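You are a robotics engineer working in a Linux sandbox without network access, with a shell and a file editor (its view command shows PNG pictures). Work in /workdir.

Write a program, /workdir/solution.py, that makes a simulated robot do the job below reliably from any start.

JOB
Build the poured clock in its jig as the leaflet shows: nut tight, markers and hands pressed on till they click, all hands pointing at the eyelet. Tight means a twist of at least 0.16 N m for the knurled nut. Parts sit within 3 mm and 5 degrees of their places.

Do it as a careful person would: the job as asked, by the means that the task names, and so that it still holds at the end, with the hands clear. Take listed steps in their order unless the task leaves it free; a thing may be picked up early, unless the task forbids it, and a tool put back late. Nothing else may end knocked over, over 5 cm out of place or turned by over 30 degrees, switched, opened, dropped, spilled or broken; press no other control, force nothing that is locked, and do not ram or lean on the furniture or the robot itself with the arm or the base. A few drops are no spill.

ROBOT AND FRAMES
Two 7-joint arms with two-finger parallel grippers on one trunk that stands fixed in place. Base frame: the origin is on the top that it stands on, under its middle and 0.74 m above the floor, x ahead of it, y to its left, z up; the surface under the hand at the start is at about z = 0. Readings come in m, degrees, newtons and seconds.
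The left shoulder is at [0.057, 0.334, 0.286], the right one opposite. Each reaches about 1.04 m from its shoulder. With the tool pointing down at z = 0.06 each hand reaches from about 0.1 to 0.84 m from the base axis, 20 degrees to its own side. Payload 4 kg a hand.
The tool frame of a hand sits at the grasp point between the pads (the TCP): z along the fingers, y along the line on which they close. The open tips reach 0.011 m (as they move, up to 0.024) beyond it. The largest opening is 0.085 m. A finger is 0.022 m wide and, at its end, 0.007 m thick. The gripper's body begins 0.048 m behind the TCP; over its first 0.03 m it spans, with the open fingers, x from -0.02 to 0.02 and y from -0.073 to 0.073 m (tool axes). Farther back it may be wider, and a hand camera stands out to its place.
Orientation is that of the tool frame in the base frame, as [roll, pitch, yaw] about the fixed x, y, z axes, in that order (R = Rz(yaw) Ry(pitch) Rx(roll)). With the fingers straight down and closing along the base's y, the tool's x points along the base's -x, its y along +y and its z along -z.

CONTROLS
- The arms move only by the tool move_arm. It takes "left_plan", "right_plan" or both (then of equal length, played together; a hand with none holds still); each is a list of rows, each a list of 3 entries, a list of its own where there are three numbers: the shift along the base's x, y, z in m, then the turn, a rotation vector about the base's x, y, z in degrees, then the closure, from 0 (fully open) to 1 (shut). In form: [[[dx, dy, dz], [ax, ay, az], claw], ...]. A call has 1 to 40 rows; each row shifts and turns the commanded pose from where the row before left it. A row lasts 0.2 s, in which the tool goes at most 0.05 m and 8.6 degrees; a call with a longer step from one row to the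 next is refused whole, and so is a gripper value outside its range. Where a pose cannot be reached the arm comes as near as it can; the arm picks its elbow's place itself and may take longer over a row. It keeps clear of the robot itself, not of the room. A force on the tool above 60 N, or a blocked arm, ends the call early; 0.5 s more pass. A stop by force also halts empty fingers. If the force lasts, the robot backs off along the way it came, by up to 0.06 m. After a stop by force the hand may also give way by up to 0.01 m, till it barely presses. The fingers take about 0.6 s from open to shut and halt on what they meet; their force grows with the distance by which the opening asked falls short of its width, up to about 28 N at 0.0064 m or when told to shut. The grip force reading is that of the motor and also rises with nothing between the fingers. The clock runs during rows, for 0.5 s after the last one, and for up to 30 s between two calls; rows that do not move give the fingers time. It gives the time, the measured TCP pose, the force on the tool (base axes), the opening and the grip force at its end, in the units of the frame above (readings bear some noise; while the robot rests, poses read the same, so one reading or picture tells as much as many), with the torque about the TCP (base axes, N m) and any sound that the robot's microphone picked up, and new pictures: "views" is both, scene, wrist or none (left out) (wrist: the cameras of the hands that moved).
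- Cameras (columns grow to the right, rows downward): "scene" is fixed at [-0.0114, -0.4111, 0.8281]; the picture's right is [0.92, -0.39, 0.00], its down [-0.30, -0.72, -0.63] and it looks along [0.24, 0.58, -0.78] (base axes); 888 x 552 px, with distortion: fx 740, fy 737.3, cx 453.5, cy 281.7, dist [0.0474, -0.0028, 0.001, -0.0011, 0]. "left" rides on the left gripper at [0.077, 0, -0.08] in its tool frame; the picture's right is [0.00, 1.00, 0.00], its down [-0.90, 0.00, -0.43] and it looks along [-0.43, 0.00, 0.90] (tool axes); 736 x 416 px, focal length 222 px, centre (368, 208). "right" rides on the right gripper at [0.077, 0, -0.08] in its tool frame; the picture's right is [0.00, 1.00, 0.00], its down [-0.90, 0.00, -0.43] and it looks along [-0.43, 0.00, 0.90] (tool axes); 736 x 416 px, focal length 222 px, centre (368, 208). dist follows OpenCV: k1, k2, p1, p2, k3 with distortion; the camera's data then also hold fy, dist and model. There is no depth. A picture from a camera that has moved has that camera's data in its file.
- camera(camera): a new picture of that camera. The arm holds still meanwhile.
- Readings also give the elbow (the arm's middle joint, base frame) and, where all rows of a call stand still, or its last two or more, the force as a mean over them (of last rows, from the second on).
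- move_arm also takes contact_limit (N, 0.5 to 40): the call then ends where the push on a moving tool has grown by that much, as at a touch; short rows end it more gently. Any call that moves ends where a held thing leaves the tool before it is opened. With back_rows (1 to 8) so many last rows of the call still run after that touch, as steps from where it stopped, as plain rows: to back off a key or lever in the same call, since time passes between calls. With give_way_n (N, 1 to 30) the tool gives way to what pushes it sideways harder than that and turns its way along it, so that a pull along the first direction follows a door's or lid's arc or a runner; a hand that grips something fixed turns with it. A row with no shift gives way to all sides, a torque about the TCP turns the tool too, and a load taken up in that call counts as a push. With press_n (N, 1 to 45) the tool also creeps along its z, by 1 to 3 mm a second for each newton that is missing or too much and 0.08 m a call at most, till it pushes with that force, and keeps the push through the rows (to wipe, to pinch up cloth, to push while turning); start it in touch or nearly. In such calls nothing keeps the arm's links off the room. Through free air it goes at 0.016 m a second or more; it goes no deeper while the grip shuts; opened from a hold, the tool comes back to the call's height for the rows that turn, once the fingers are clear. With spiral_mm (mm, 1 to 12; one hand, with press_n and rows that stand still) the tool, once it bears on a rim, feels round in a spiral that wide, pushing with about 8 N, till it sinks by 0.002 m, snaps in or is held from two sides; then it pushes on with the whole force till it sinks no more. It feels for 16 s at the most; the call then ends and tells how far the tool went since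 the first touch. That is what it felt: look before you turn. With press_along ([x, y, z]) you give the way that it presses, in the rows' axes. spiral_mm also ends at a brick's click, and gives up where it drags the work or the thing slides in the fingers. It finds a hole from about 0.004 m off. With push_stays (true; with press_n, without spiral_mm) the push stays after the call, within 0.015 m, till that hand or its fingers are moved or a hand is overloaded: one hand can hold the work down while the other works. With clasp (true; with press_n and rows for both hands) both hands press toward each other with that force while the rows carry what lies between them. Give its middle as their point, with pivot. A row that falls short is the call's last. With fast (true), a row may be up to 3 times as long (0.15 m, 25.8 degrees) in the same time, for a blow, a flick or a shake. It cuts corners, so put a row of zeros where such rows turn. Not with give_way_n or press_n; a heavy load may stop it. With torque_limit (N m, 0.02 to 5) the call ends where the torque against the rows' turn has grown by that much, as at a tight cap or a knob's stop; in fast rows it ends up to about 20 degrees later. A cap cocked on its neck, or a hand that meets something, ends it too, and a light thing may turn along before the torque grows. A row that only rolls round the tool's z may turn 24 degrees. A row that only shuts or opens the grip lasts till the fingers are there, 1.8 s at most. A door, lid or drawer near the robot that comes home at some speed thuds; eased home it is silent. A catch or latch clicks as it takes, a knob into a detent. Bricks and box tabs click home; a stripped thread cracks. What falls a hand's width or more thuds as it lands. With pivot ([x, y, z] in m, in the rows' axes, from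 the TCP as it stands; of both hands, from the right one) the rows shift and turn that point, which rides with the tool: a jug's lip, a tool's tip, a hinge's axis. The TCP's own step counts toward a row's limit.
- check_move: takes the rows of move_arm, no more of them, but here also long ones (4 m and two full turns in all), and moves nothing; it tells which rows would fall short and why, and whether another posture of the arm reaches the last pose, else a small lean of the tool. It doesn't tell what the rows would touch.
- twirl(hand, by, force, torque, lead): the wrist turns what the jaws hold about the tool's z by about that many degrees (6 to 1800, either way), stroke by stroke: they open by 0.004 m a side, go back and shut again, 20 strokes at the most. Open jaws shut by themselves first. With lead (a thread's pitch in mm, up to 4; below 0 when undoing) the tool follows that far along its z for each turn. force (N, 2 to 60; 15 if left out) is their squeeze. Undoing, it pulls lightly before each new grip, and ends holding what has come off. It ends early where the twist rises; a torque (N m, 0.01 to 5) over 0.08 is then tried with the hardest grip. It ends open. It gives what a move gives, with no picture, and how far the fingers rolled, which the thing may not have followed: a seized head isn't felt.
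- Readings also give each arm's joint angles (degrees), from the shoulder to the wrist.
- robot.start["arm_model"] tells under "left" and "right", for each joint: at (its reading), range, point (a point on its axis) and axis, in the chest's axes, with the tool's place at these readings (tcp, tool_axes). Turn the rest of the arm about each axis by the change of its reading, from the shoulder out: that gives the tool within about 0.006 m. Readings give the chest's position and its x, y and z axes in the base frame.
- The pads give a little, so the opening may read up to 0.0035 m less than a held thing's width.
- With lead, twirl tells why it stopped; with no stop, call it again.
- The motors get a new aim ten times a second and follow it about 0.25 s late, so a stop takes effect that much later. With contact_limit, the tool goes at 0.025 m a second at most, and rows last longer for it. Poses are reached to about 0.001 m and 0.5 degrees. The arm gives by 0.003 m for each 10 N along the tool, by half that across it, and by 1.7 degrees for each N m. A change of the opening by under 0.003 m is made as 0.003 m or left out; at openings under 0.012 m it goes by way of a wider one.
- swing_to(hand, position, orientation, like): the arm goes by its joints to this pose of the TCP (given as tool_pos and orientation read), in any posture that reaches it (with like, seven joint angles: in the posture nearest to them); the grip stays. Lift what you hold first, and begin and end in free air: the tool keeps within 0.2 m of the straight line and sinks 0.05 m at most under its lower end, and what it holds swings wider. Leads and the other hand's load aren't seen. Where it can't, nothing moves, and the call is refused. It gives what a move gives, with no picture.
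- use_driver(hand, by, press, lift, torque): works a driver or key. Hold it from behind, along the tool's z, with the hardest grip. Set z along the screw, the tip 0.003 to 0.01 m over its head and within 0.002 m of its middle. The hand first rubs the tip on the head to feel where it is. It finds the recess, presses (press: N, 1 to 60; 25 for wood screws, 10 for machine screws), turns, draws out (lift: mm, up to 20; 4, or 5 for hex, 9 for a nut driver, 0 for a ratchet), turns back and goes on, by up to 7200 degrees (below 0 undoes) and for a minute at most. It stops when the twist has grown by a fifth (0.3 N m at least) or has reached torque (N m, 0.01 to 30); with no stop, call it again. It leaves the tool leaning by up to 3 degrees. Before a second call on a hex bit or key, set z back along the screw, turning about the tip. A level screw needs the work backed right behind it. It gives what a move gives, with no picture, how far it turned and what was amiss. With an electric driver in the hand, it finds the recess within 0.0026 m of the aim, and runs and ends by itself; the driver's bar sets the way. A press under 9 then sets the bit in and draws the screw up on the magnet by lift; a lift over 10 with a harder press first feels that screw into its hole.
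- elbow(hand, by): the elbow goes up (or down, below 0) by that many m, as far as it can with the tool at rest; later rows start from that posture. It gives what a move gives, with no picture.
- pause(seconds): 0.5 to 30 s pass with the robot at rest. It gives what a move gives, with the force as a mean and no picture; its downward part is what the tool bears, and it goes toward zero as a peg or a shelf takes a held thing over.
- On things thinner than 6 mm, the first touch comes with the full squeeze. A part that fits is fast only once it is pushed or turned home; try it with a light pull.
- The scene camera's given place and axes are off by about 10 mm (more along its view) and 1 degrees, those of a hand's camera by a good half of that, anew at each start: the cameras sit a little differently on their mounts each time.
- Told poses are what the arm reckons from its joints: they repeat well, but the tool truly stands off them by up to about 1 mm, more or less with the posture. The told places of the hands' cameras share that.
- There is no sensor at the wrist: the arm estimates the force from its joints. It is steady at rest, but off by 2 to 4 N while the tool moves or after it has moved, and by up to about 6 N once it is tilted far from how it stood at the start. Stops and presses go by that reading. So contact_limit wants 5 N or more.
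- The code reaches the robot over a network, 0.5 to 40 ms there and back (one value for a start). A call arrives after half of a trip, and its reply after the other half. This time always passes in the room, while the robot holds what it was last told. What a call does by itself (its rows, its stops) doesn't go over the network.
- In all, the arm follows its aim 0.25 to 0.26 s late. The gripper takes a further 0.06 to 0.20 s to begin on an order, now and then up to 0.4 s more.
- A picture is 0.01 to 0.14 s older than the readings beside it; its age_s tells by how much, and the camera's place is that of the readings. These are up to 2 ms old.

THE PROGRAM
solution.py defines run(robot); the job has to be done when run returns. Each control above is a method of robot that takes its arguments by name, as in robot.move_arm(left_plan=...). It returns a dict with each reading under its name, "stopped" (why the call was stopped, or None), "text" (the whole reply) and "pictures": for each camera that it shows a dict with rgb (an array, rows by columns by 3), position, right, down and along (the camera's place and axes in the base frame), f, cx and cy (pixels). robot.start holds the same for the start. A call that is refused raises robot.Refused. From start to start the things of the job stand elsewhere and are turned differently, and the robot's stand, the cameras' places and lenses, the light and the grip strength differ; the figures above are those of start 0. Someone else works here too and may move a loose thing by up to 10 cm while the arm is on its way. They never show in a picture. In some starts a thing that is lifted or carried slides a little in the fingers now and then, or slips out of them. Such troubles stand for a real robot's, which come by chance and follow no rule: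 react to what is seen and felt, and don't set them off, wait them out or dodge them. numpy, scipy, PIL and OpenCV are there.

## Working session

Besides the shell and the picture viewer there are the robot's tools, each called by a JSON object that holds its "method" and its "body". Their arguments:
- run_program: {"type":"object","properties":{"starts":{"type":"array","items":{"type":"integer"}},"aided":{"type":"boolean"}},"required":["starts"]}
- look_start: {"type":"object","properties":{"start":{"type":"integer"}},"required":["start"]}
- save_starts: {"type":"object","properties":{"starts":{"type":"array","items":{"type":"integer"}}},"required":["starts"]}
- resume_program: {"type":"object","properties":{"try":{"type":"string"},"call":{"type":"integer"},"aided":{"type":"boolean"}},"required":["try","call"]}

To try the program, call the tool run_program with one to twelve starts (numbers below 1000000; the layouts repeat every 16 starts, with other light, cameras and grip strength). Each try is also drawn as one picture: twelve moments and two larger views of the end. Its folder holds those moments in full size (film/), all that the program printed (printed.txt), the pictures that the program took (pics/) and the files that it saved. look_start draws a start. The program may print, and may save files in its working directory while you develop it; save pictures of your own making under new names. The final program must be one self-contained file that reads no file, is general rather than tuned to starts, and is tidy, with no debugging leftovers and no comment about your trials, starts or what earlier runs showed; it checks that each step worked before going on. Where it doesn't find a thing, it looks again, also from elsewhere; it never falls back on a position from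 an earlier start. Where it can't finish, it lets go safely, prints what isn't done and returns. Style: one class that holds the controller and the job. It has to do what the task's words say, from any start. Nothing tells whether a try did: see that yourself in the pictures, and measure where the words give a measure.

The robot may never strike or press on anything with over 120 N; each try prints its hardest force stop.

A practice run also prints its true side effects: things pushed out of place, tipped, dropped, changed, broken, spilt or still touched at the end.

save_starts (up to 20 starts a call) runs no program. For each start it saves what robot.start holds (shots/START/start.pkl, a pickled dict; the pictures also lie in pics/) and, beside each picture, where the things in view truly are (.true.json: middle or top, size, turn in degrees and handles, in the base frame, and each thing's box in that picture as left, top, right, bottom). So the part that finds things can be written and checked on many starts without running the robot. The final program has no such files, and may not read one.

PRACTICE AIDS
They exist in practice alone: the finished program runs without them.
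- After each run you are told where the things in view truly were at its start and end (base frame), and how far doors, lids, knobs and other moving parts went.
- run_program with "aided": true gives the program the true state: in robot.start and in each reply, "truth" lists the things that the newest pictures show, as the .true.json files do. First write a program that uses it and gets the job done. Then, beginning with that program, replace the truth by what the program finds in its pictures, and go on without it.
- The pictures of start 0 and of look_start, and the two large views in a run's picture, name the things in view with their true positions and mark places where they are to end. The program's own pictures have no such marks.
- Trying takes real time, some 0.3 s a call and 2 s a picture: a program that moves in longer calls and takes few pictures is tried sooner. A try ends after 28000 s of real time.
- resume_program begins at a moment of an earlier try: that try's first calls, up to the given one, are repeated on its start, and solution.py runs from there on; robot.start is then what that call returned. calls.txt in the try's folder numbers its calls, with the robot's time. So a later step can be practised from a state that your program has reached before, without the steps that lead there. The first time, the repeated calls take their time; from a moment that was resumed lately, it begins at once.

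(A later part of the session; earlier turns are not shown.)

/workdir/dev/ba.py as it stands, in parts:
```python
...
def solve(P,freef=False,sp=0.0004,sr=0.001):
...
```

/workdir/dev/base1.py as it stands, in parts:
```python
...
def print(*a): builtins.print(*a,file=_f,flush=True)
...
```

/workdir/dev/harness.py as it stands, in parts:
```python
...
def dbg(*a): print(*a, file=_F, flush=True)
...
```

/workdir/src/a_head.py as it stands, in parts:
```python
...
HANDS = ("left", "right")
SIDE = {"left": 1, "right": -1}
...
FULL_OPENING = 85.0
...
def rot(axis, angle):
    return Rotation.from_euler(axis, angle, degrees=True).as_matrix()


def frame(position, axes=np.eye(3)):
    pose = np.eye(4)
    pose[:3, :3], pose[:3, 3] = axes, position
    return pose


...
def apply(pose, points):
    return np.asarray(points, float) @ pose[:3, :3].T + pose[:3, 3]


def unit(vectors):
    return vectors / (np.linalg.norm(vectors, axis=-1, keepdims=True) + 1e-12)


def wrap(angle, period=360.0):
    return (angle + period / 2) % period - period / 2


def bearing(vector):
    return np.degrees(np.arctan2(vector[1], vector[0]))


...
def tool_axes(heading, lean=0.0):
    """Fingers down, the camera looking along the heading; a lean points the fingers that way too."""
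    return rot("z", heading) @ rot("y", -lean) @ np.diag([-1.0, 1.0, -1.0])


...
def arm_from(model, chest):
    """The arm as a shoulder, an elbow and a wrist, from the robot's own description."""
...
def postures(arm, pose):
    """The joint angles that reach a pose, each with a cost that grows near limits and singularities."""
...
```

```bash
cd /workdir && grep -v cam runs/017_start0/dbg.txt | cut -c1-260
```

```text
[[ 0. -1.  0.]
 [-0. -0. -1.]
 [ 1.  0. -0.]] [[-0.  1.  0.]
 [ 0. -0.  1.]
 [ 1.  0. -0.]]
[(np.float64(0.4150995550782108), array([ -6.6,  53.8,   0. , 125.7,  96.6, -90.1,  -0.5])), (np.float64(0.6408410832320214), array([-27.9,  58.5, -29.1, 125.7, 102.5, -65.9,  -4.6]))] [(np.float64(0.41477215403996204), array([ -6.6,  53.8,   0. , 125.7,  96.6
#1 t6 swing r [ 329.8 -480.2  260.2] [-180    0    0] w85.1 F[-2.1  1.   0. ] q[-32   4  -3 112   0  64  29]  
#2 t16 swing l [399.8  24.4 219.4] [104 -90 -14] w85.1 F[ 1.6 -0.5  3. ] q[ -3  54  -3 126  91 -88   0]  
#3 t25 swing r [ 400.2 -119.9  220.3] [-108  -90   18] w85.1 F[-1.6  2.2  2.9] q[-16  54   0 124 106 -91  -3]  
#4 t26 move_ l [399.6  24.3 220.1] [-67 -90 157] w5.6 F[ 1.2 -0.2  2.6] q[ -3  54  -3 126  91 -88   0]  
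#5 t28 move_ r [ 400.1 -119.7  220.4] [  64  -90 -154] w23.7 F[-1.6  2.1  2.7] q[-16  54   0 124 106 -91  -3]  
gap 40
every row is in reach
gap 20
every row is in reach
gap 10
every row is in reach
gap 6
every row is in reach
gap 3
every row is in reach
gap 1
every row is in reach
#12 t29 move_ r [399.1 -54.2 219.9] [-105  -90   15] w23.7 F[-0.7  1.4  2.4] q[ -9  54  -4 126  96 -87  -1]  
#15 t30 move_ r [399.8 -27.1 219.6] [-103  -90   13] w23.7 F[-1.   1.5  3.3] q[ -6  54  -6 126  92 -85   0]  
#17 t31 move_ r [ 398.9 -124.1  219.7] [-132  -90   42] w23.7 F[-1.4  2.4  2.8] q[-17  54   0 124 107 -91  -3]  
#18 t41 swing r [399.9 -14.6 355.6] [-180    0  -90] w23.7 F[-0.7  0.5 -0.1] q[  71   24   46   73  -17   90 -117]  
gap 40
every row is in reach
gap 20
every row is in reach
gap 10
every row is in reach
gap 6
every row is in reach
gap 3
every row is in reach
gap 1
every row is in reach
#25 t42 move_ r [399.8   5.4 284.8] [180   0 -90] w23.7 F[-0.4  0.3  0.7] q[  72   28   44   81  -19   79 -118]  
#27 t43 move_ r [399.9   5.1 257.9] [180   0 -90] w23.7 F[-1.8  0.2  1.6] q[  72   29   45   84  -21   75 -116]  
REAL 30 s, cpu 1 s, 6 pics
```

```bash
cd /workdir
cat >> src/a_head.py <<'EOF'


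def heading_of(pose):
    return bearing(pose[:3, 1]) - 90


def between(start, goal, step, spin=None, least=1):
    """Evenly spaced poses after start up to goal; spin says how far to turn about the vertical."""
    if spin is None:
        spin = wrap(heading_of(goal) - heading_of(start))
    rest = Rotation.from_matrix(rot("z", -spin) @ goal[:3, :3] @ start[:3, :3].T).as_rotvec(degrees=True)
    shift = goal[:3, 3] - start[:3, 3]
    count = int(np.ceil(max(least, np.linalg.norm(shift) / step, np.hypot(spin, np.linalg.norm(rest)) / 8)))
    return [frame(start[:3, 3] + t * shift,
                  rot("z", t * spin) @ Rotation.from_rotvec(t * rest, degrees=True).as_matrix() @ start[:3, :3])
            for t in np.arange(1, count + 1) / count]
EOF
cat > dev/survey0.py <<'EOF'
class ClockBuilder:
    def __init__(self, robot):
        self.robot = robot
        self.state = robot.start
        chest = np.array(robot.start["chest position"]) * 1000
        self.arms = {hand: arm_from(robot.start["arm_model"][hand], chest) for hand in HANDS}
        self.aim = {hand: self.pose(hand) for hand in HANDS}
        self.opening = {hand: FULL_OPENING for hand in HANDS}

    def pose(self, hand):
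        return frame(np.array(self.state[hand + "_tool_pos"]) * 1000, rot("xyz", self.state[hand + "_orientation"]))

    def rows(self, hand, poses):
        claw = 1 - self.opening[hand] / FULL_OPENING
        return [[((b[:3, 3] - a[:3, 3]) / 1000).tolist(),
                 Rotation.from_matrix(b[:3, :3] @ a[:3, :3].T).as_rotvec(degrees=True).tolist(), claw]
                for a, b in zip([self.aim[hand]] + poses, poses)]

    def follow(self, hand, poses, **options):
        for first in range(0, len(poses), 40):
            part = poses[first:first + 40]
            self.state = self.robot.move_arm(**{hand + "_plan": self.rows(hand, part)}, **options)
            self.aim[hand] = part[-1] if np.linalg.norm(self.pose(hand)[:3, 3] - part[-1][:3, 3]) < 2 else self.pose(hand)

    def reachable(self, hand, poses):
        sparse = poses[::-int(np.ceil(len(poses) / 40))][::-1]
        return "fall short" not in self.robot.check_move(**{hand + "_plan": self.rows(hand, sparse)})["text"]

    def spins(self, hand, goal):
        arm, start = self.arms[hand], self.aim[hand]
        first, last = (bearing(pose[:3, 3] - arm.hand * pose[:3, 2] - arm.shoulder) for pose in (start, goal))
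        short = wrap(heading_of(goal) - heading_of(start))
        roll = self.state[hand + "_joint angles"][6] * arm.signs[6] + wrap(last - first)
        return sorted((short, short - np.copysign(360, short)), key=lambda spin: abs(roll - spin) + 0.3 * abs(spin))

    def travel(self, hand, goal):
        for spin in self.spins(hand, goal):
            poses = between(self.aim[hand], goal, 45, spin)
            if self.reachable(hand, poses):
                self.follow(hand, poses)
                return True
        return self.swing(hand, goal)

    def swing(self, hand, goal):
        for _, joints in postures(self.arms[hand], goal)[:3]:
            try:
                self.state = self.robot.swing_to(hand=hand, position=(goal[:3, 3] / 1000).tolist(), like=joints.tolist(),
                    orientation=Rotation.from_matrix(goal[:3, :3]).as_euler("xyz", degrees=True).tolist())
            except self.robot.Refused:
                continue
            self.aim[hand] = goal
            return True
        dbg('no swing', goal[:3, 3])
        return False

SURVEY = {"left": [(330, 340, 250, 45, 0), (330, 90, 250, 15, 0), (300, -50, 220, 90, 20), (300, 130, 250, 100, -20), (260, 0, 250, 170, 0), (400, 130, 220, 180, -15), (330, 230, 250, 180, 15), (300, 60, 230, 235, 0), (350, 340, 250, 250, 0)],
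          "right": [(330, -270, 250, -40, 0), (330, -20, 250, -15, 0), (300, -50, 220, -90, 20), (320, -320, 250, -100, 0), (330, -400, 250, -180, 0), (400, -130, 220, -180, -15), (240, -190, 260, -170, 15), (240, 40, 250, -180, 0), (300, -100, 240, -235, -20), (320, -370, 250, -250, 0)]}
def dev_main(robot):
    b = ClockBuilder(robot)
    b.travel("right", frame([380, -480, 260], tool_axes(-70)))
    for h in HANDS:
        for x, y, z, heading, lean in SURVEY[h]:
            R = tool_axes(heading, lean)
            if b.travel(h, frame(np.array([x, y, z]) - R @ [77, 0, -80], R)): robot.camera(camera=h)
        if h=='left': b.travel(h, frame([330, 480, 260], tool_axes(heading)))
EOF
cat src/a_head.py dev/survey0.py dev/harness.py > solution.py
```

```text
(no output)
```

{"method": "run_program", "body": {"starts": [118], "aided": true}}

```text
start 118: the program ran to its end; ended at 56 s after 61 calls; force stops 0; side effects: none; picture: runs/018_start118/film.png
truly, at the start (base frame, m): clock movement middle [0.486, 0.124, 0.027], turned 28.0 degrees; poured clock face middle [0.241, 0.031, 0.048], turned -54.0 degrees; rubber washer middle [0.39, -0.347, 0.018], turned -57.0 degrees; steel washer middle [0.418, -0.39, 0.017], turned -57.0 degrees; large hour marker middle [0.158, -0.258, 0.008], turned 138.0 degrees; small hour marker middle [0.195, -0.365, 0.008], turned -88.0 degrees; small hour marker middle [0.318, -0.419, 0.016], turned -90.0 degrees; large hour marker middle [0.149, -0.487, 0.008], turned 38.0 degrees; small hour marker middle [0.242, -0.293, 0.008], turned 129.0 degrees; small hour marker middle [0.132, -0.425, 0.008], turned 172.0 degrees; large hour marker middle [0.139, -0.337, 0.008], turned -48.0 degrees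; small hour marker middle [0.318, -0.457, 0.016], turned -90.0 degrees; small hour marker middle [0.198, -0.276, 0.008], turned 117.0 degrees; large hour marker middle [0.318, -0.381, 0.016], turned -90.0 degrees; small hour marker middle [0.242, -0.419, 0.016], turned -90.0 degrees; small hour marker middle [0.28, -0.457, 0.016], turned -90.0 degrees
truly, at the end (base frame, m): clock movement middle [0.486, 0.124, 0.027], turned 28.0 degrees; poured clock face middle [0.241, 0.031, 0.048], turned -54.0 degrees; rubber washer middle [0.39, -0.347, 0.018], turned -57.0 degrees; steel washer middle [0.418, -0.39, 0.017], turned -57.0 degrees; large hour marker middle [0.158, -0.258, 0.008], turned 138.0 degrees; small hour marker middle [0.195, -0.365, 0.008], turned -88.0 degrees; small hour marker middle [0.318, -0.419, 0.016], turned -90.0 degrees; large hour marker middle [0.149, -0.487, 0.008], turned 38.0 degrees; small hour marker middle [0.242, -0.293, 0.008], turned 129.0 degrees; small hour marker middle [0.132, -0.425, 0.008], turned 172.0 degrees; large hour marker middle [0.139, -0.337, 0.008], turned -48.0 degrees; small hour marker middle [0.318, -0.457, 0.016], turned -90.0 degrees; small hour marker middle [0.198, -0.276, 0.008], turned 117.0 degrees; large hour marker middle [0.318, -0.381, 0.016], turned -90.0 degrees; small hour marker middle [0.242, -0.419, 0.016], turned -90.0 degrees; small hour marker middle [0.28, -0.457, 0.016], turned -90.0 degrees
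```

```bash
cd /workdir && grep -v cam runs/018_start118/dbg.txt | cut -c1-200;  ls runs/018_start118/pics | head -8 | tail -2
```

```text
#2 t8 move_ r [ 379.2 -480.9  258.7] [-180    0  110] w85.1 F[2.  2.1 0.7] q[-25   9   0 106   0  65 136]  
#4 t11 move_ l [384.4 394.  169.4] [ 180    0 -135] w85.1 F[-0.7  0.  -1. ] q[  6  14  20 120  -6  47 154]  
#7 t14 move_ l [404.5 111.2 170.5] [ 180    0 -165] w85.1 F[ 0.2 -2.6 -2.9] q[ 35  23   4 106  -2  52 134]  
#10 t17 move_ l [300.8  50.7 171.2] [180  20 -90] w85.1 F[ 2.2 -2.  -0.7] q[76 31 27 99 -1 69 40]  
#13 t19 move_ l [292.6 176.1 148.5] [-180  -20  -80] w85.1 F[ 0.3 -3.  -1.3] q[ 29   6  18 141 -41  32 104]  
#16 t23 move_ l [183.9  13.8 169.5] [-180    0  -10] w85.1 F[-0.5 -1.9 -1.6] q[ 94  16  32 118 -11  48 -46]  
#19 t25 move_ l [347.2 129.8 123.1] [-180  -15    0] w85.1 F[-0.6 -1.4 -2.8] q[ 75  19  39 132  -8  21 -32]  
#22 t26 move_ l [234.5 229.9 193.2] [180  15   0] w85.1 F[ 1.  -1.8 -2.4] q[ 57   6  40 128  -9  62 -12]  
#25 t29 move_ l [255.6  -2.  151.2] [180   0  55] w85.1 F[ 0.  -1.6 -0.2] q[ 90  25  42 113 -22  50 -91]  
#28 t32 move_ l [324.  269.5 170.8] [-180    0   70] w85.1 F[ 1.  -3.1  0.3] q[ 63   9  58 130 -11  46 -68]  
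#31 t33 move_ l [329.5 479.7 260.5] [180   0  70] w85.1 F[ 1.4 -3.5 -0.5] q[ 39   6  76 114  -6  65 -31]  
#33 t35 move_ r [ 388.8 -320.2  168.6] [-180    0  140] w85.1 F[-0.4  1.8 -2.4] q[ -9  15 -13 119   5  47 134]  
#36 t38 move_ r [404.1 -41.6 168.4] [-180    0  165] w85.1 F[0.4 1.1 0.2] q[ 25  29 -22  98  13  56 113]  
#39 t41 move_ r [ 300.1 -149.5  171.8] [180  20  90] w85.1 F[ 1.6  1.  -0.4] q[ 50  20   0 113  15  62  31]  
#42 t43 move_ r [ 306.7 -395.7  170.3] [-180    0   80] w85.1 F[-1.8  0.9  0.9] q[ -7   5   9 131  -2  44  98]  
#45 t46 move_ r [ 252.3 -399.9  169.9] [-180    0    0] w85.1 F[1.3 2.  0.2] q[ -8  -2  12 138   0  44  20]  
#48 t48 move_ r [ 346.1 -128.5  123.1] [180 -15   0] w85.1 F[-0.6  0.9  0.5] q[ 52  17   9 131  21  23 -62]  
#51 t50 move_ r [ 145.3 -205.8  203.1] [-180   15   10] w85.1 F[ 1.3  1.3 -1.2] q[ 37  -4  -3 134  -8  63 -25]  
#54 t52 move_ r [162.8  41.  170.5] [180   0   0] w85.1 F[ 0.4  1.5 -1.1] q[ 66  21 -12 110   6  50 -80]  
#57 t54 move_ r [274.  -62.4 139.8] [180 -20 -55] w85.1 F[1.6 2.5 0.7] q[  74   25   10  114   16   53 -130]  
#60 t56 move_ r [ 293.  -297.7  171.1] [180   0 -70] w85.1 F[-1.   0.9 -1.1] q[ 33   2  26 134  -1  44 -75]  
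REAL 48 s, cpu 2 s, 19 pics
006_left.json
006_left.png
```

```bash
cd /workdir && sed -i '/^def dev_main/,$d' dev/survey0.py && cat >> dev/survey0.py <<'EOF'
def dev_main(robot):
    b = ClockBuilder(robot)
    T={}
    def shot(h):
        b.follow(h,[b.aim[h]]*2)
        for t in robot.camera(camera=h)['truth']: T[(t['name'],tuple(np.round(np.array(t['centre'][:2])/0.001)))]=t
    def park(h): b.travel(h, frame([350, 490*SIDE[h], 260], tool_axes(110*SIDE[h] if h=='right' else 110)))
    def close(h,p,k=0,z=90):
        C=[]
        for hh in ([h] if h else HANDS):
          for heading in range(0,360,20):
            for lean in (0,-15,-30):
                R=tool_axes(heading,lean); P=frame([p[0],p[1],z],R)
                if apply(P,[77,0,-80])[0]>540: continue
                q=postures(b.arms[hh],frame([p[0],p[1],30],R))
                if q and postures(b.arms[hh],P): C.append((q[0][0]+abs(lean)/15+(hh=='left')*0.7+abs(wrap(heading-heading_of(b.aim[hh])-k))/200,hh,P))
        C.sort(key=lambda c:c[0])
        for c,hh,P in C[:4]:
            if hh!=h and hh=='left': continue
            if b.travel(hh,P): shot(hh); return
    b.travel("right", frame([380, -480, 260], tool_axes(-70)))
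    for h in HANDS:
        for x, y, z, heading, lean in SURVEY[h]:
            R = tool_axes(heading, lean)
            if b.travel(h, frame(np.array([x, y, z]) - R @ [77, 0, -80], R)): shot(h)
        things=[(n,np.array(t['centre'])*1000,t['tilt']) for (n,_),t in T.items()]
        if h=='left':
            for n,p,t in things:
                if 'movement' in n: close(h,p,z=110)
                if 'face' in n: close(h,p,z=130)
            b.travel(h, frame([330, 480, 260], tool_axes(150)))
        else:
            for n,p,t in things:
                if 'minute' in n: close(h,[p[0]-150,p[1]],z=130); close(h,[p[0]-25,p[1]],z=100)
            for n,p,t in things:
                if 'steel' in n: close(h,p,z=100)
            k=0
            for n,p,t in things:
                if 'marker' in n and t>20: close(h,p); close(h,p,90); close(h,p,-180)
                elif 'marker' in n and k<3: k+=1; close(h,p)
EOF
cat src/a_head.py dev/survey0.py dev/harness.py > solution.py
```

```text
(no output)
```

{"method": "run_program", "body": {"starts": [114,115,117,118,119,120,121,123,126,127], "aided": true}}

```text
start 114: the program ran to its end; ended at 98 s after 116 calls; force stops 0; side effects: none; picture: runs/019_start114/film.png
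truly, at the start (base frame, m): clock movement middle [0.474, 0.228, 0.027], turned 110.0 degrees; poured clock face middle [0.278, 0.18, 0.048], turned -108.0 degrees; rubber washer middle [0.447, -0.118, 0.018], turned -67.0 degrees; steel washer middle [0.468, -0.166, 0.017], turned -67.0 degrees; large hour marker middle [0.176, -0.075, 0.008], turned 35.0 degrees; small hour marker middle [0.309, -0.101, 0.008], turned -50.0 degrees; small hour marker middle [0.317, -0.182, 0.016], turned -12.0 degrees; large hour marker middle [0.12, -0.209, 0.008], turned -168.0 degrees; small hour marker middle [0.373, -0.104, 0.008], turned -59.0 degrees; small hour marker middle [0.161, -0.119, 0.008], turned 95.0 degrees; large hour marker middle [0.28, -0.219, 0.016], turned -90.0 degrees; small hour marker middle [0.374, -0.198, 0.008], turned 5.0 degrees; small hour marker middle [0.28, -0.143, 0.016], turned -90.0 degrees; large hour marker middle [0.362, -0.152, 0.008], turned -85.0 degrees; small hour marker middle [0.242, -0.219, 0.016], turned -90.0 degrees; small hour marker middle [0.28, -0.257, 0.016], turned -90.0 degrees
truly, at the end (base frame, m): clock movement middle [0.474, 0.228, 0.027], turned 110.0 degrees; poured clock face middle [0.278, 0.18, 0.048], turned -108.0 degrees; rubber washer middle [0.447, -0.118, 0.018], turned -67.0 degrees; steel washer middle [0.468, -0.166, 0.017], turned -67.0 degrees; large hour marker middle [0.176, -0.075, 0.008], turned 35.0 degrees; small hour marker middle [0.309, -0.101, 0.008], turned -50.0 degrees; small hour marker middle [0.317, -0.182, 0.016], turned -12.0 degrees; large hour marker middle [0.12, -0.209, 0.008], turned -168.0 degrees; small hour marker middle [0.373, -0.104, 0.008], turned -59.0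 degrees; small hour marker middle [0.161, -0.119, 0.008], turned 95.0 degrees; large hour marker middle [0.28, -0.219, 0.016], turned -90.0 degrees; small hour marker middle [0.374, -0.198, 0.008], turned 5.0 degrees; small hour marker middle [0.28, -0.143, 0.016], turned -90.0 degrees; large hour marker middle [0.362, -0.152, 0.008], turned -85.0 degrees; small hour marker middle [0.242, -0.219, 0.016], turned -90.0 degrees; small hour marker middle [0.28, -0.257, 0.016], turned -90.0 degrees

start 115: the program ran to its end; ended at 103 s after 120 calls; force stops 0; side effects: none; picture: runs/019_start115/film.png
truly, at the start (base frame, m): clock movement middle [0.445, 0.237, 0.027], turned -35.0 degrees; poured clock face middle [0.232, 0.176, 0.048], turned -63.0 degrees; rubber washer middle [0.468, -0.167, 0.018], turned -88.0 degrees; steel washer middle [0.469, -0.219, 0.017], turned -88.0 degrees; small hour marker middle [0.28, -0.231, 0.016], turned -90.0 degrees; small hour marker middle [0.473, -0.098, 0.008], turned 170.0 degrees; large hour marker middle [0.133, -0.296, 0.008], turned 93.0 degrees; small hour marker middle [0.375, -0.195, 0.008], turned -123.0 degrees; large hour marker middle [0.28, -0.269, 0.016], turned -90.0 degrees; small hour marker middle [0.277, -0.365, 0.006], turned 180.0 degrees; large hour marker middle [0.318, -0.231, 0.016], turned -90.0 degrees; small hour marker middle [0.242, -0.269, 0.016], turned -90.0 degrees; small hour marker middle [0.367, -0.277, 0.008], turned 87.0 degrees; knurled nut middle [0.471, -0.271, 0.02], turned -88.0 degrees; hour hand middle [0.451, 0.04, 0.017], turned -91.0 degrees; minute hand middle [0.459, -0.006, 0.017], turned -91.0 degrees
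truly, at the end (base frame, m): clock movement middle [0.445, 0.237, 0.027], turned -35.0 degrees; poured clock face middle [0.232, 0.176, 0.048], turned -63.0 degrees; rubber washer middle [0.468, -0.167, 0.018], turned -88.0 degrees; steel washer middle [0.469, -0.219, 0.017], turned -88.0 degrees; small hour marker middle [0.28, -0.231, 0.016], turned -90.0 degrees; large hour marker middle [0.133, -0.296, 0.008], turned 93.0 degrees; small hour marker middle [0.375, -0.195, 0.008], turned -123.0 degrees; large hour marker middle [0.28, -0.269, 0.016], turned -90.0 degrees; small hour marker middle [0.277, -0.365, 0.006], turned 180.0 degrees; large hour marker middle [0.318, -0.231, 0.016], turned -90.0 degrees; small hour marker middle [0.242, -0.269, 0.016], turned -90.0 degrees; small hour marker middle [0.367, -0.277, 0.008], turned 87.0 degrees; knurled nut middle [0.471, -0.271, 0.02], turned -88.0 degrees; minute hand middle [0.459, -0.006, 0.017], turned -91.0 degrees; second hand middle [0.462, -0.052, 0.018], turned -91.0 degrees; green mini canvas middle [0.245, -0.388, 0.008], turned -89.0 degrees

start 117: the program ran to its end; ended at 103 s after 116 calls; force stops 0; side effects: none; picture: runs/019_start117/film.png
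truly, at the start (base frame, m): clock movement middle [0.44, 0.138, 0.027], turned -103.0 degrees; poured clock face middle [0.197, 0.152, 0.048], turned -65.0 degrees; rubber washer middle [0.415, -0.185, 0.018], turned -75.0 degrees; steel washer middle [0.428, -0.235, 0.017], turned -75.0 degrees; large hour marker middle [0.242, -0.193, 0.016], turned -90.0 degrees; small hour marker middle [0.322, -0.143, 0.008], turned 12.0 degrees; small hour marker middle [0.318, -0.269, 0.016], turned -90.0 degrees; large hour marker middle [0.242, -0.307, 0.016], turned -90.0 degrees; small hour marker middle [0.275, -0.156, 0.008], turned 78.0 degrees; small hour marker middle [0.184, -0.037, 0.008], turned -37.0 degrees; large hour marker middle [0.355, -0.163, 0.008], turned 116.0 degrees; small hour marker middle [0.384, -0.299, 0.006], turned -93.0 degrees; small hour marker middle [0.127, -0.064, 0.008], turned -27.0 degrees; large hour marker middle [0.318, -0.231, 0.016], turned -90.0 degrees; small hour marker middle [0.242, -0.269, 0.016], turned -90.0 degrees; small hour marker middle [0.28, -0.307, 0.016], turned -90.0 degrees
truly, at the end (base frame, m): clock movement middle [0.44, 0.138, 0.027], turned -103.0 degrees; poured clock face middle [0.197, 0.152, 0.048], turned -65.0 degrees; rubber washer middle [0.415, -0.185, 0.018], turned -75.0 degrees; steel washer middle [0.428, -0.235, 0.017], turned -75.0 degrees; large hour marker middle [0.242, -0.193, 0.016], turned -90.0 degrees; small hour marker middle [0.322, -0.143, 0.008], turned 12.0 degrees; small hour marker middle [0.318, -0.269, 0.016], turned -90.0 degrees; large hour marker middle [0.242, -0.307, 0.016], turned -90.0 degrees; small hour marker middle [0.275, -0.156, 0.008], turned 78.0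 degrees; small hour marker middle [0.184, -0.037, 0.008], turned -37.0 degrees; large hour marker middle [0.355, -0.163, 0.008], turned 116.0 degrees; small hour marker middle [0.384, -0.299, 0.006], turned -93.0 degrees; small hour marker middle [0.127, -0.064, 0.008], turned -27.0 degrees; large hour marker middle [0.318, -0.231, 0.016], turned -90.0 degrees; small hour marker middle [0.242, -0.269, 0.016], turned -90.0 degrees; small hour marker middle [0.28, -0.307, 0.016], turned -90.0 degrees

start 118: the program ran to its end; ended at 93 s after 104 calls; force stops 0; side effects: none; picture: runs/019_start118/film.png
truly, at the start (base frame, m): clock movement middle [0.486, 0.124, 0.027], turned 28.0 degrees; poured clock face middle [0.241, 0.031, 0.048], turned -54.0 degrees; rubber washer middle [0.39, -0.347, 0.018], turned -57.0 degrees; steel washer middle [0.418, -0.39, 0.017], turned -57.0 degrees; large hour marker middle [0.158, -0.258, 0.008], turned 138.0 degrees; small hour marker middle [0.195, -0.365, 0.008], turned -88.0 degrees; small hour marker middle [0.318, -0.419, 0.016], turned -90.0 degrees; large hour marker middle [0.149, -0.487, 0.008], turned 38.0 degrees; small hour marker middle [0.242, -0.293, 0.008], turned 129.0 degrees; small hour marker middle [0.132, -0.425, 0.008], turned 172.0 degrees; large hour marker middle [0.139, -0.337, 0.008], turned -48.0 degrees; small hour marker middle [0.318, -0.457, 0.016], turned -90.0 degrees; small hour marker middle [0.198, -0.276, 0.008], turned 117.0 degrees; large hour marker middle [0.318, -0.381, 0.016], turned -90.0 degrees; small hour marker middle [0.242, -0.419, 0.016], turned -90.0 degrees; small hour marker middle [0.28, -0.457, 0.016], turned -90.0 degrees
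truly, at the end (base frame, m): clock movement middle [0.486, 0.124, 0.027], turned 28.0 degrees; poured clock face middle [0.241, 0.031, 0.048], turned -54.0 degrees; rubber washer middle [0.39, -0.347, 0.018], turned -57.0 degrees; steel washer middle [0.418, -0.39, 0.017], turned -57.0 degrees; large hour marker middle [0.158, -0.258, 0.008], turned 138.0 degrees; small hour marker middle [0.195, -0.365, 0.008], turned -88.0 degrees; small hour marker middle [0.318, -0.419, 0.016], turned -90.0 degrees; large hour marker middle [0.149, -0.487, 0.008], turned 38.0 degrees; small hour marker middle [0.242, -0.293, 0.008], turned 129.0 degrees; small hour marker middle [0.132, -0.425, 0.008], turned 172.0 degrees; large hour marker middle [0.139, -0.337, 0.008], turned -48.0 degrees; small hour marker middle [0.318, -0.457, 0.016], turned -90.0 degrees; small hour marker middle [0.198, -0.276, 0.008], turned 117.0 degrees; large hour marker middle [0.318, -0.381, 0.016], turned -90.0 degrees; small hour marker middle [0.242, -0.419, 0.016], turned -90.0 degrees; small hour marker middle [0.28, -0.457, 0.016], turned -90.0 degrees

start 119: the program ran to its end; ended at 115 s after 128 calls; force stops 0; side effects: none; picture: runs/019_start119/film.png
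truly, at the start (base frame, m): clock movement middle [0.505, 0.306, 0.027], turned -66.0 degrees; poured clock face middle [0.245, 0.224, 0.048], turned -86.0 degrees; rubber washer middle [0.454, -0.163, 0.018], turned -88.0 degrees; steel washer middle [0.456, -0.215, 0.017], turned -88.0 degrees; large hour marker middle [0.211, -0.131, 0.008], turned -90.0 degrees; small hour marker middle [0.318, -0.219, 0.016], turned -90.0 degrees; large hour marker middle [0.242, -0.257, 0.016], turned -90.0 degrees; small hour marker middle [0.379, -0.093, 0.008], turned -173.0 degrees; small hour marker middle [0.242, -0.181, 0.016], turned -90.0 degrees; large hour marker middle [0.28, -0.219, 0.016], turned -90.0 degrees; small hour marker middle [0.318, -0.257, 0.016], turned -90.0 degrees; small hour marker middle [0.306, -0.095, 0.008], turned 7.0 degrees; large hour marker middle [0.35, -0.161, 0.008], turned 87.0 degrees; small hour marker middle [0.242, -0.219, 0.016], turned -90.0 degrees; knurled nut middle [0.458, -0.267, 0.02], turned -88.0 degrees; hour hand middle [0.46, 0.006, 0.017], turned -96.0 degrees
truly, at the end (base frame, m): clock movement middle [0.505, 0.306, 0.027], turned -66.0 degrees; poured clock face middle [0.245, 0.224, 0.048], turned -86.0 degrees; rubber washer middle [0.454, -0.163, 0.018], turned -88.0 degrees; steel washer middle [0.456, -0.215, 0.017], turned -88.0 degrees; large hour marker middle [0.211, -0.131, 0.008], turned -90.0 degrees; small hour marker middle [0.164, -0.074, 0.008], turned -75.0 degrees; small hour marker middle [0.318, -0.219, 0.016], turned -90.0 degrees; large hour marker middle [0.242, -0.257, 0.016], turned -90.0 degrees; small hour marker middle [0.379, -0.093, 0.008], turned -173.0 degrees; small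 hour marker middle [0.242, -0.181, 0.016], turned -90.0 degrees; large hour marker middle [0.28, -0.219, 0.016], turned -90.0 degrees; small hour marker middle [0.318, -0.257, 0.016], turned -90.0 degrees; small hour marker middle [0.306, -0.095, 0.008], turned 7.0 degrees; large hour marker middle [0.35, -0.161, 0.008], turned 87.0 degrees; small hour marker middle [0.242, -0.219, 0.016], turned -90.0 degrees; small hour marker middle [0.104, -0.174, 0.008], turned -56.0 degrees

start 120: the program ran to its end; ended at 115 s after 128 calls; force stops 0; side effects: none; picture: runs/019_start120/film.png
truly, at the start (base frame, m): clock movement middle [0.489, 0.139, 0.027], turned 41.0 degrees; poured clock face middle [0.301, 0.261, 0.048], turned -119.0 degrees; rubber washer middle [0.443, -0.119, 0.018], turned -70.0 degrees; steel washer middle [0.461, -0.168, 0.017], turned -70.0 degrees; large hour marker middle [0.074, -0.09, 0.008], turned 80.0 degrees; small hour marker middle [0.12, -0.071, 0.008], turned -82.0 degrees; small hour marker middle [0.323, -0.203, 0.016], turned -87.0 degrees; large hour marker middle [0.156, -0.332, 0.008], turned 148.0 degrees; small hour marker middle [0.32, -0.127, 0.016], turned -87.0 degrees; small hour marker middle [0.282, -0.166, 0.016], turned -93.0 degrees; large hour marker middle [0.106, -0.169, 0.008], turned 142.0 degrees; small hour marker middle [0.375, -0.265, 0.008], turned -64.0 degrees; small hour marker middle [0.17, -0.074, 0.008], turned 70.0 degrees; large hour marker middle [0.368, -0.162, 0.008], turned 146.0 degrees; small hour marker middle [0.243, -0.305, 0.007], turned 156.0 degrees; small hour marker middle [0.064, -0.145, 0.008], turned -167.0 degrees
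truly, at the end (base frame, m): clock movement middle [0.489, 0.139, 0.027], turned 41.0 degrees; poured clock face middle [0.301, 0.261, 0.048], turned -119.0 degrees; rubber washer middle [0.443, -0.119, 0.018], turned -70.0 degrees; steel washer middle [0.461, -0.168, 0.017], turned -70.0 degrees; large hour marker middle [0.074, -0.09, 0.008], turned 80.0 degrees; small hour marker middle [0.12, -0.071, 0.008], turned -82.0 degrees; small hour marker middle [0.323, -0.203, 0.016], turned -87.0 degrees; large hour marker middle [0.156, -0.332, 0.008], turned 148.0 degrees; small hour marker middle [0.32, -0.127, 0.016], turned -87.0 degrees; small hour marker middle [0.282, -0.166, 0.016], turned -93.0 degrees; large hour marker middle [0.106, -0.169, 0.008], turned 142.0 degrees; small hour marker middle [0.375, -0.265, 0.008], turned -64.0 degrees; small hour marker middle [0.17, -0.074, 0.008], turned 70.0 degrees; large hour marker middle [0.368, -0.162, 0.008], turned 146.0 degrees; small hour marker middle [0.243, -0.305, 0.007], turned 156.0 degrees; small hour marker middle [0.064, -0.145, 0.008], turned -167.0 degrees

start 121: the program ran to its end; ended at 107 s after 128 calls; force stops 0; side effects: none; picture: runs/019_start121/film.png
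truly, at the start (base frame, m): clock movement middle [0.444, 0.202, 0.027], turned -91.0 degrees; poured clock face middle [0.256, 0.246, 0.048], turned -121.0 degrees; rubber washer middle [0.429, -0.135, 0.018], turned -72.0 degrees; steel washer middle [0.444, -0.185, 0.017], turned -72.0 degrees; small hour marker middle [0.318, -0.219, 0.016], turned -90.0 degrees; large hour marker middle [0.249, -0.305, 0.008], turned -113.0 degrees; small hour marker middle [0.263, -0.103, 0.008], turned 162.0 degrees; small hour marker middle [0.201, -0.142, 0.008], turned 5.0 degrees; large hour marker middle [0.147, -0.189, 0.008], turned -40.0 degrees; small hour marker middle [0.318, -0.257, 0.016], turned -90.0 degrees; small hour marker middle [0.17, -0.112, 0.008], turned 74.0 degrees; large hour marker middle [0.318, -0.181, 0.016], turned -90.0 degrees; small hour marker middle [0.242, -0.219, 0.016], turned -90.0 degrees; small hour marker middle [0.31, -0.289, 0.008], turned 26.0 degrees; knurled nut middle [0.46, -0.234, 0.02], turned -72.0 degrees; hour hand middle [0.459, 0.079, 0.017], turned -86.0 degrees
truly, at the end (base frame, m): clock movement middle [0.444, 0.202, 0.027], turned -91.0 degrees; poured clock face middle [0.256, 0.246, 0.048], turned -121.0 degrees; rubber washer middle [0.429, -0.135, 0.018], turned -72.0 degrees; steel washer middle [0.444, -0.185, 0.017], turned -72.0 degrees; large hour marker middle [0.092, -0.025, 0.008], turned -101.0 degrees; small hour marker middle [0.127, -0.063, 0.008], turned -80.0 degrees; small hour marker middle [0.318, -0.219, 0.016], turned -90.0 degrees; large hour marker middle [0.249, -0.305, 0.008], turned -113.0 degrees; small hour marker middle [0.263, -0.103, 0.008], turned 162.0 degrees; small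 hour marker middle [0.201, -0.142, 0.008], turned 5.0 degrees; large hour marker middle [0.147, -0.189, 0.008], turned -40.0 degrees; small hour marker middle [0.318, -0.257, 0.016], turned -90.0 degrees; small hour marker middle [0.17, -0.112, 0.008], turned 74.0 degrees; large hour marker middle [0.318, -0.181, 0.016], turned -90.0 degrees; small hour marker middle [0.242, -0.219, 0.016], turned -90.0 degrees; small hour marker middle [0.31, -0.289, 0.008], turned 26.0 degrees

start 123: the program ran to its end; ended at 99 s after 116 calls; force stops 0; side effects: none; picture: runs/019_start123/film.png
truly, at the start (base frame, m): clock movement middle [0.442, 0.11, 0.027], turned -14.0 degrees; poured clock face middle [0.219, 0.139, 0.048], turned -67.0 degrees; rubber washer middle [0.412, -0.183, 0.018], turned -78.0 degrees; steel washer middle [0.423, -0.234, 0.017], turned -78.0 degrees; small hour marker middle [0.178, -0.147, 0.008], turned -83.0 degrees; small hour marker middle [0.318, -0.269, 0.016], turned -90.0 degrees; large hour marker middle [0.137, -0.177, 0.008], turned 65.0 degrees; small hour marker middle [0.354, -0.163, 0.008], turned -128.0 degrees; small hour marker middle [0.26, -0.144, 0.008], turned 40.0 degrees; large hour marker middle [0.127, -0.256, 0.008], turned -7.0 degrees; small hour marker middle [0.318, -0.307, 0.016], turned -90.0 degrees; small hour marker middle [0.175, -0.113, 0.008], turned 144.0 degrees; large hour marker middle [0.318, -0.231, 0.016], turned -90.0 degrees; small hour marker middle [0.175, -0.243, 0.006], turned -115.0 degrees; small hour marker middle [0.28, -0.307, 0.016], turned -90.0 degrees; knurled nut middle [0.434, -0.284, 0.02], turned -78.0 degrees
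truly, at the end (base frame, m): clock movement middle [0.442, 0.11, 0.027], turned -14.0 degrees; poured clock face middle [0.219, 0.139, 0.048], turned -67.0 degrees; rubber washer middle [0.412, -0.183, 0.018], turned -78.0 degrees; steel washer middle [0.423, -0.234, 0.017], turned -78.0 degrees; large hour marker middle [0.106, -0.035, 0.008], turned 104.0 degrees; small hour marker middle [0.178, -0.147, 0.008], turned -83.0 degrees; small hour marker middle [0.318, -0.269, 0.016], turned -90.0 degrees; large hour marker middle [0.137, -0.177, 0.008], turned 65.0 degrees; small hour marker middle [0.354, -0.163, 0.008], turned -128.0 degrees; small hour marker middle [0.26, -0.144, 0.008], turned 40.0 degrees; large hour marker middle [0.127, -0.256, 0.008], turned -7.0 degrees; small hour marker middle [0.318, -0.307, 0.016], turned -90.0 degrees; small hour marker middle [0.175, -0.113, 0.008], turned 144.0 degrees; large hour marker middle [0.318, -0.231, 0.016], turned -90.0 degrees; small hour marker middle [0.175, -0.243, 0.006], turned -115.0 degrees; small hour marker middle [0.28, -0.307, 0.016], turned -90.0 degrees

start 126: the program ran to its end; ended at 100 s after 116 calls; force stops 0; side effects: none; picture: runs/019_start126/film.png
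truly, at the start (base frame, m): clock movement middle [0.358, 0.21, 0.027], turned 17.0 degrees; poured clock face middle [0.185, 0.143, 0.048], turned -115.0 degrees; rubber washer middle [0.433, -0.2, 0.018], turned -91.0 degrees; steel washer middle [0.432, -0.252, 0.017], turned -91.0 degrees; large hour marker middle [0.13, -0.081, 0.008], turned 81.0 degrees; small hour marker middle [0.142, -0.114, 0.008], turned 143.0 degrees; small hour marker middle [0.268, -0.269, 0.016], turned -90.0 degrees; large hour marker middle [0.192, -0.307, 0.016], turned -90.0 degrees; small hour marker middle [0.2, -0.157, 0.008], turned 42.0 degrees; small hour marker middle [0.149, -0.293, 0.008], turned -95.0 degrees; large hour marker middle [0.352, -0.181, 0.008], turned -91.0 degrees; small hour marker middle [0.268, -0.307, 0.016], turned -90.0 degrees; small hour marker middle [0.273, -0.151, 0.008], turned 106.0 degrees; large hour marker middle [0.268, -0.231, 0.016], turned -90.0 degrees; small hour marker middle [0.192, -0.269, 0.016], turned -90.0 degrees; small hour marker middle [0.334, -0.301, 0.008], turned 54.0 degrees
truly, at the end (base frame, m): clock movement middle [0.358, 0.21, 0.027], turned 17.0 degrees; poured clock face middle [0.185, 0.143, 0.048], turned -115.0 degrees; rubber washer middle [0.433, -0.2, 0.018], turned -91.0 degrees; steel washer middle [0.432, -0.252, 0.017], turned -91.0 degrees; large hour marker middle [0.128, -0.024, 0.008], turned 2.0 degrees; small hour marker middle [0.142, -0.114, 0.008], turned 143.0 degrees; small hour marker middle [0.268, -0.269, 0.016], turned -90.0 degrees; large hour marker middle [0.192, -0.307, 0.016], turned -90.0 degrees; small hour marker middle [0.2, -0.157, 0.008], turned 42.0 degrees;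 small hour marker middle [0.149, -0.293, 0.008], turned -95.0 degrees; large hour marker middle [0.352, -0.181, 0.008], turned -91.0 degrees; small hour marker middle [0.268, -0.307, 0.016], turned -90.0 degrees; small hour marker middle [0.273, -0.151, 0.008], turned 106.0 degrees; large hour marker middle [0.268, -0.231, 0.016], turned -90.0 degrees; small hour marker middle [0.192, -0.269, 0.016], turned -90.0 degrees; small hour marker middle [0.334, -0.301, 0.008], turned 54.0 degrees

start 127: the program ran to its end; ended at 96 s after 116 calls; force stops 0; side effects: none; picture: runs/019_start127/film.png
truly, at the start (base frame, m): clock movement middle [0.42, 0.243, 0.027], turned -138.0 degrees; poured clock face middle [0.256, 0.31, 0.048], turned -80.0 degrees; rubber washer middle [0.392, -0.089, 0.018], turned -105.0 degrees; steel washer middle [0.379, -0.139, 0.017], turned -105.0 degrees; large hour marker middle [0.153, 0.052, 0.008], turned 131.0 degrees; small hour marker middle [0.181, -0.049, 0.008], turned -58.0 degrees; small hour marker middle [0.268, -0.169, 0.016], turned -90.0 degrees; large hour marker middle [0.115, -0.243, 0.008], turned 2.0 degrees; small hour marker middle [0.371, -0.024, 0.008], turned -175.0 degrees; small hour marker middle [0.096, -0.07, 0.008], turned -48.0 degrees; large hour marker middle [0.116, -0.021, 0.008], turned -52.0 degrees; small hour marker middle [0.303, -0.163, 0.008], turned -69.0 degrees; small hour marker middle [0.151, -0.006, 0.008], turned -156.0 degrees; large hour marker middle [0.3, -0.127, 0.008], turned 109.0 degrees; small hour marker middle [0.192, -0.169, 0.016], turned -90.0 degrees; small hour marker middle [0.254, -0.245, 0.008], turned 160.0 degrees
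truly, at the end (base frame, m): clock movement middle [0.42, 0.243, 0.027], turned -138.0 degrees; poured clock face middle [0.256, 0.31, 0.048], turned -80.0 degrees; rubber washer middle [0.392, -0.089, 0.018], turned -105.0 degrees; steel washer middle [0.379, -0.139, 0.017], turned -105.0 degrees; large hour marker middle [0.153, 0.052, 0.008], turned 131.0 degrees; small hour marker middle [0.181, -0.049, 0.008], turned -58.0 degrees; small hour marker middle [0.268, -0.169, 0.016], turned -90.0 degrees; large hour marker middle [0.115, -0.243, 0.008], turned 2.0 degrees; small hour marker middle [0.371, -0.024, 0.008], turned -175.0 degrees; small hour marker middle [0.096, -0.07, 0.008], turned -48.0 degrees; large hour marker middle [0.116, -0.021, 0.008], turned -52.0 degrees; small hour marker middle [0.303, -0.163, 0.008], turned -69.0 degrees; small hour marker middle [0.151, -0.006, 0.008], turned -156.0 degrees; large hour marker middle [0.3, -0.127, 0.008], turned 109.0 degrees; small hour marker middle [0.192, -0.169, 0.016], turned -90.0 degrees; small hour marker middle [0.254, -0.245, 0.008], turned 160.0 degrees
```

```bash
cd /workdir; for d in runs/0{19..28}*; do echo $d $(tail -1 $d/dbg.txt) $(grep -c swing $d/dbg.txt) $(grep -c check $d/dbg.txt); done; grep -h check runs/0{19..28}*/dbg.txt | cut -c1-200 | head
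```

```text
runs/019_start114 REAL 103 s, cpu 2 s, 28 pics 0 0
runs/019_start115 REAL 125 s, cpu 3 s, 29 pics 0 0
runs/019_start117 REAL 119 s, cpu 2 s, 28 pics 0 0
runs/019_start118 REAL 103 s, cpu 2 s, 25 pics 0 0
runs/019_start119 REAL 124 s, cpu 3 s, 31 pics 0 0
runs/019_start120 REAL 128 s, cpu 2 s, 31 pics 0 0
runs/019_start121 REAL 127 s, cpu 2 s, 31 pics 0 0
runs/019_start123 REAL 108 s, cpu 2 s, 28 pics 0 0
runs/019_start126 REAL 120 s, cpu 3 s, 28 pics 0 0
runs/019_start127 REAL 115 s, cpu 2 s, 28 pics 0 0
runs/020*
runs/021*
runs/022*
runs/023*
runs/024*
runs/025*
runs/026*
runs/027*
runs/028*tail: cannot open 'runs/020*/dbg.txt' for reading: No such file or directory
grep: runs/020*/dbg.txt: No such file or directory
grep: runs/020*/dbg.txt: No such file or directory
tail: cannot open 'runs/021*/dbg.txt' for reading: No such file or directory
grep: runs/021*/dbg.txt: No such file or directory
grep: runs/021*/dbg.txt: No such file or directory
tail: cannot open 'runs/022*/dbg.txt' for reading: No such file or directory
grep: runs/022*/dbg.txt: No such file or directory
grep: runs/022*/dbg.txt: No such file or directory
tail: cannot open 'runs/023*/dbg.txt' for reading: No such file or directory
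grep: runs/023*/dbg.txt: No such file or directory
grep: runs/023*/dbg.txt: No such file or directory
tail: cannot open 'runs/024*/dbg.txt' for reading: No such file or directory
grep: runs/024*/dbg.txt: No such file or directory
grep: runs/024*/dbg.txt: No such file or directory
tail: cannot open 'runs/025*/dbg.txt' for reading: No such file or directory
grep: runs/025*/dbg.txt: No such file or directory
grep: runs/025*/dbg.txt: No such file or directory
tail: cannot open 'runs/026*/dbg.txt' for reading: No such file or directory
grep: runs/026*/dbg.txt: No such file or directory
grep: runs/026*/dbg.txt: No such file or directory
tail: cannot open 'runs/027*/dbg.txt' for reading: No such file or directory
grep: runs/027*/dbg.txt: No such file or directory
grep: runs/027*/dbg.txt: No such file or directory
tail: cannot open 'runs/028*/dbg.txt' for reading: No such file or directory
grep: runs/028*/dbg.txt: No such file or directory
grep: runs/028*/dbg.txt: No such file or directory
grep: runs/020*/dbg.txt: No such file or directory
grep: runs/021*/dbg.txt: No such file or directory
grep: runs/022*/dbg.txt: No such file or directory
grep: runs/023*/dbg.txt: No such file or directory
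grep: runs/024*/dbg.txt: No such file or directory
grep: runs/025*/dbg.txt: No such file or directory
grep: runs/026*/dbg.txt: No such file or directory
grep: runs/027*/dbg.txt: No such file or directory
grep: runs/028*/dbg.txt: No such file or directory
```

```bash
cd /workdir
cat > src/b_camera.py <<'EOF'


# ---------------------------------------------------------------- pictures

def view_from(picture):
    """A picture with its camera; pose is the told place until the mount has been measured."""
    axes = Rotation.from_matrix(np.array([picture[key] for key in ("right", "down", "along")]).T).as_matrix()
    pose = frame(np.array(picture["position"]) * 1000, axes)
    rgb = np.asarray(picture["rgb"], np.float32)
    return SimpleNamespace(rgb=rgb, told=pose, pose=pose, f=picture["f"], clear=np.ones(rgb.shape[:2], np.float32),
                           centre=np.array([picture["cx"], picture["cy"]]) - 0.5)


def project(view, points):
    local = (np.asarray(points, float) - view.pose[:3, 3]) @ view.pose[:3, :3]
    return local[..., :2] / np.maximum(local[..., 2:], 1.0) * view.f + view.centre


def sight(view, pixels):
    """Unit rays through pixels, in the camera's axes."""
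    flat = (np.asarray(pixels, float) - view.centre) / view.f
    return unit(np.concatenate([flat, np.ones(flat.shape[:-1] + (1,))], -1))


def sample(image, pixels, method=cv2.INTER_LINEAR):
    """The image at any array of pixel places; zero outside it."""
    flat = np.clip(pixels, -10, 10000).astype(np.float32).reshape(-1, 2)
    padded = np.concatenate([flat, np.zeros((-len(flat) % 512, 2), np.float32)]).reshape(-1, 512, 2)
    values = cv2.remap(image, padded, None, method).reshape(-1, *image.shape[2:])[:len(flat)]
    return values.reshape(pixels.shape[:-1] + image.shape[2:])


def gripper_mask(views):
    """1 where the open gripper hides nothing: it is what stays dark at the foot of every picture."""
    brightest = np.max([cv2.GaussianBlur(view.rgb.mean(2), (0, 0), 1) for view in views], 0)
    labels, _ = ndimage.label(brightest < 0.55 * np.median(brightest))
    gripper = ndimage.binary_fill_holes(np.pad(np.isin(labels, labels[-1][labels[-1] > 0]), ((0, 1), (0, 0)),
                                               constant_values=True))[:-1]
    return (~ndimage.binary_dilation(ndimage.binary_closing(gripper, iterations=6) | gripper, iterations=4)
            ).astype(np.float32)


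def match_features(views):
    """For each spot seen in two views: the views' numbers and the rays to it."""
    sift, matcher = cv2.SIFT_create(contrastThreshold=0.02, enable_precise_upscale=True), cv2.BFMatcher()
    features = []
    for view in views:
        points, looks = sift.detectAndCompute(view.rgb.mean(2).astype(np.uint8), view.clear.astype(np.uint8))
        small = [i for i, point in enumerate(points) if point.size < 10]
        features.append((sight(view, [points[i].pt for i in small]), looks[small]))
    pairs = [(i, j, *features[i][0][best.queryIdx], *features[j][0][best.trainIdx])
             for i in range(len(views)) for j in range(i)
             for best, second in matcher.knnMatch(features[i][1], features[j][1], k=2)
             if best.distance < 0.72 * second.distance]
    pairs = np.array(pairs)
    return pairs[:, :2].astype(int), pairs[:, 2:].reshape(-1, 2, 3)


def measure_mount(views):
    """How the camera truly sits against its told place, and the spots that the views have in common."""
    numbers, rays = match_features(views)
    told = np.array([view.told for view in views])

    def mount(x):
        return frame(x[:3], Rotation.from_rotvec(x[3:], degrees=True).as_matrix())

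    def lines(x):
        poses = (told @ mount(x))[numbers]
        return poses[..., :3, 3], np.einsum("npij,npj->npi", poses[..., :3, :3], rays)

    def misses(x):
        origins, ways = lines(x)
        normals = np.cross((origins[:, 1] - origins[:, 0])[:, None], ways)
        return views[0].f * (normals[:, 0] * ways[:, 1]).sum(1) / np.linalg.norm(normals, axis=(1, 2))

    x = np.zeros(6)
    for scale in (8, 3, 1, 0.4):
        x = least_squares(misses, x, loss="cauchy", f_scale=scale, x_scale=[3, 3, 3, 1, 1, 1]).x
    origins, ways = lines(x)
    good = (abs(misses(x)) < 0.7) & ((ways[:, 0] * ways[:, 1]).sum(1) < 0.97)
    across = np.eye(3) - ways[good, :, :, None] * ways[good, :, None, :]
    spots = np.linalg.solve(across.sum(1), np.einsum("npij,npj->ni", across, origins[good])[..., None])[..., 0]
    return mount(x), spots
EOF
cat > dev/data.py <<'EOF'
import pickle,glob,os,sys,time
for f in sorted(glob.glob('/workdir/src/*.py')): exec(compile(open(f).read(),f,'exec'))
np.set_printoptions(precision=2,suppress=True,linewidth=170)
RUNS=sorted(glob.glob('/workdir/runs/019_*'))
def raw(run):
    V=[]
    for p in pickle.load(open(run+'/log.pkl','rb')):
        p['rgb']=cv2.imread(f"{run}/pics/{p['n']:03d}_{p['hand']}.png")[:,:,::-1]
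        v=view_from(p); v.hand=p['hand']; v.truth=p['truth']; v.st=p['st']; v.n=p['n']; V.append(v)
    return V
def truths(V):
    T=[]
    for v in V:
        for t in v.truth or []:
            c=np.array(t['centre'])*1000
            if not any(u['name']==t['name'] and np.linalg.norm(u['c']-c)<4 for u in T): T.append(dict(t,c=c))
    return T
def tile(ims,cols,out='/workdir/v/a.png'):
    ims=[np.clip(i,0,255).astype(np.uint8) for i in ims]
    ims=[np.dstack([i]*3) if i.ndim==2 else i[:,:,::-1] for i in ims]
    while len(ims)%cols: ims.append(0*ims[0])
    cv2.imwrite(out,np.vstack([np.hstack(ims[i:i+cols]) for i in range(0,len(ims),cols)]))
EOF
cat > dev/t_cal.py <<'EOF'
exec(open('/workdir/dev/data.py').read())
masks=[]
for run in RUNS:
    V=raw(run); out={}
    for h,n in (('left',9),('right',10)):
        A=[v for v in V if v.hand==h]; S=A[:n]; t=time.time()
        m=gripper_mask(S)
        for v in A: v.clear=m
        M,sp=measure_mount(S); t=time.time()-t
        M2,sp2=measure_mount(A)
        z=sp[:,2]; 
        f=lambda z,c,w=2.5:(round(float(np.median(z[abs(z-c)<w])),2),int((abs(z-c)<w).sum()))
        rv=lambda M:np.r_[M[:3,3],Rotation.from_matrix(M[:3,:3]).as_rotvec(degrees=True)]
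        print(run[-3:],h[0],rv(M),'d',rv(M2)-rv(M),len(sp),f(z,0),f(z,51),f(z,14),'%.1fs'%t)
        out[h]=(M,sp,m); masks.append(cv2.resize(S[1].rgb*(0.5+0.5*m[...,None])+(1-m[...,None])*[80,0,0],None,fx=.4,fy=.4,interpolation=cv2.INTER_AREA))
    pickle.dump(out,open(run+'/cal.pkl','wb'))
tile(masks,5)
EOF
python dev/t_cal.py
```

```text
[ WARN:0@0.679] global loadsave.cpp:275 findDecoder imread_('/workdir/runs/019_start114/pics/006_left.png'): can't open/read file: check file path/integrity
Traceback (most recent call last):
  File "/workdir/dev/t_cal.py", line 4, in <module>
    V=raw(run); out={}
  File "<string>", line 8, in raw
TypeError: 'NoneType' object is not subscriptable
```

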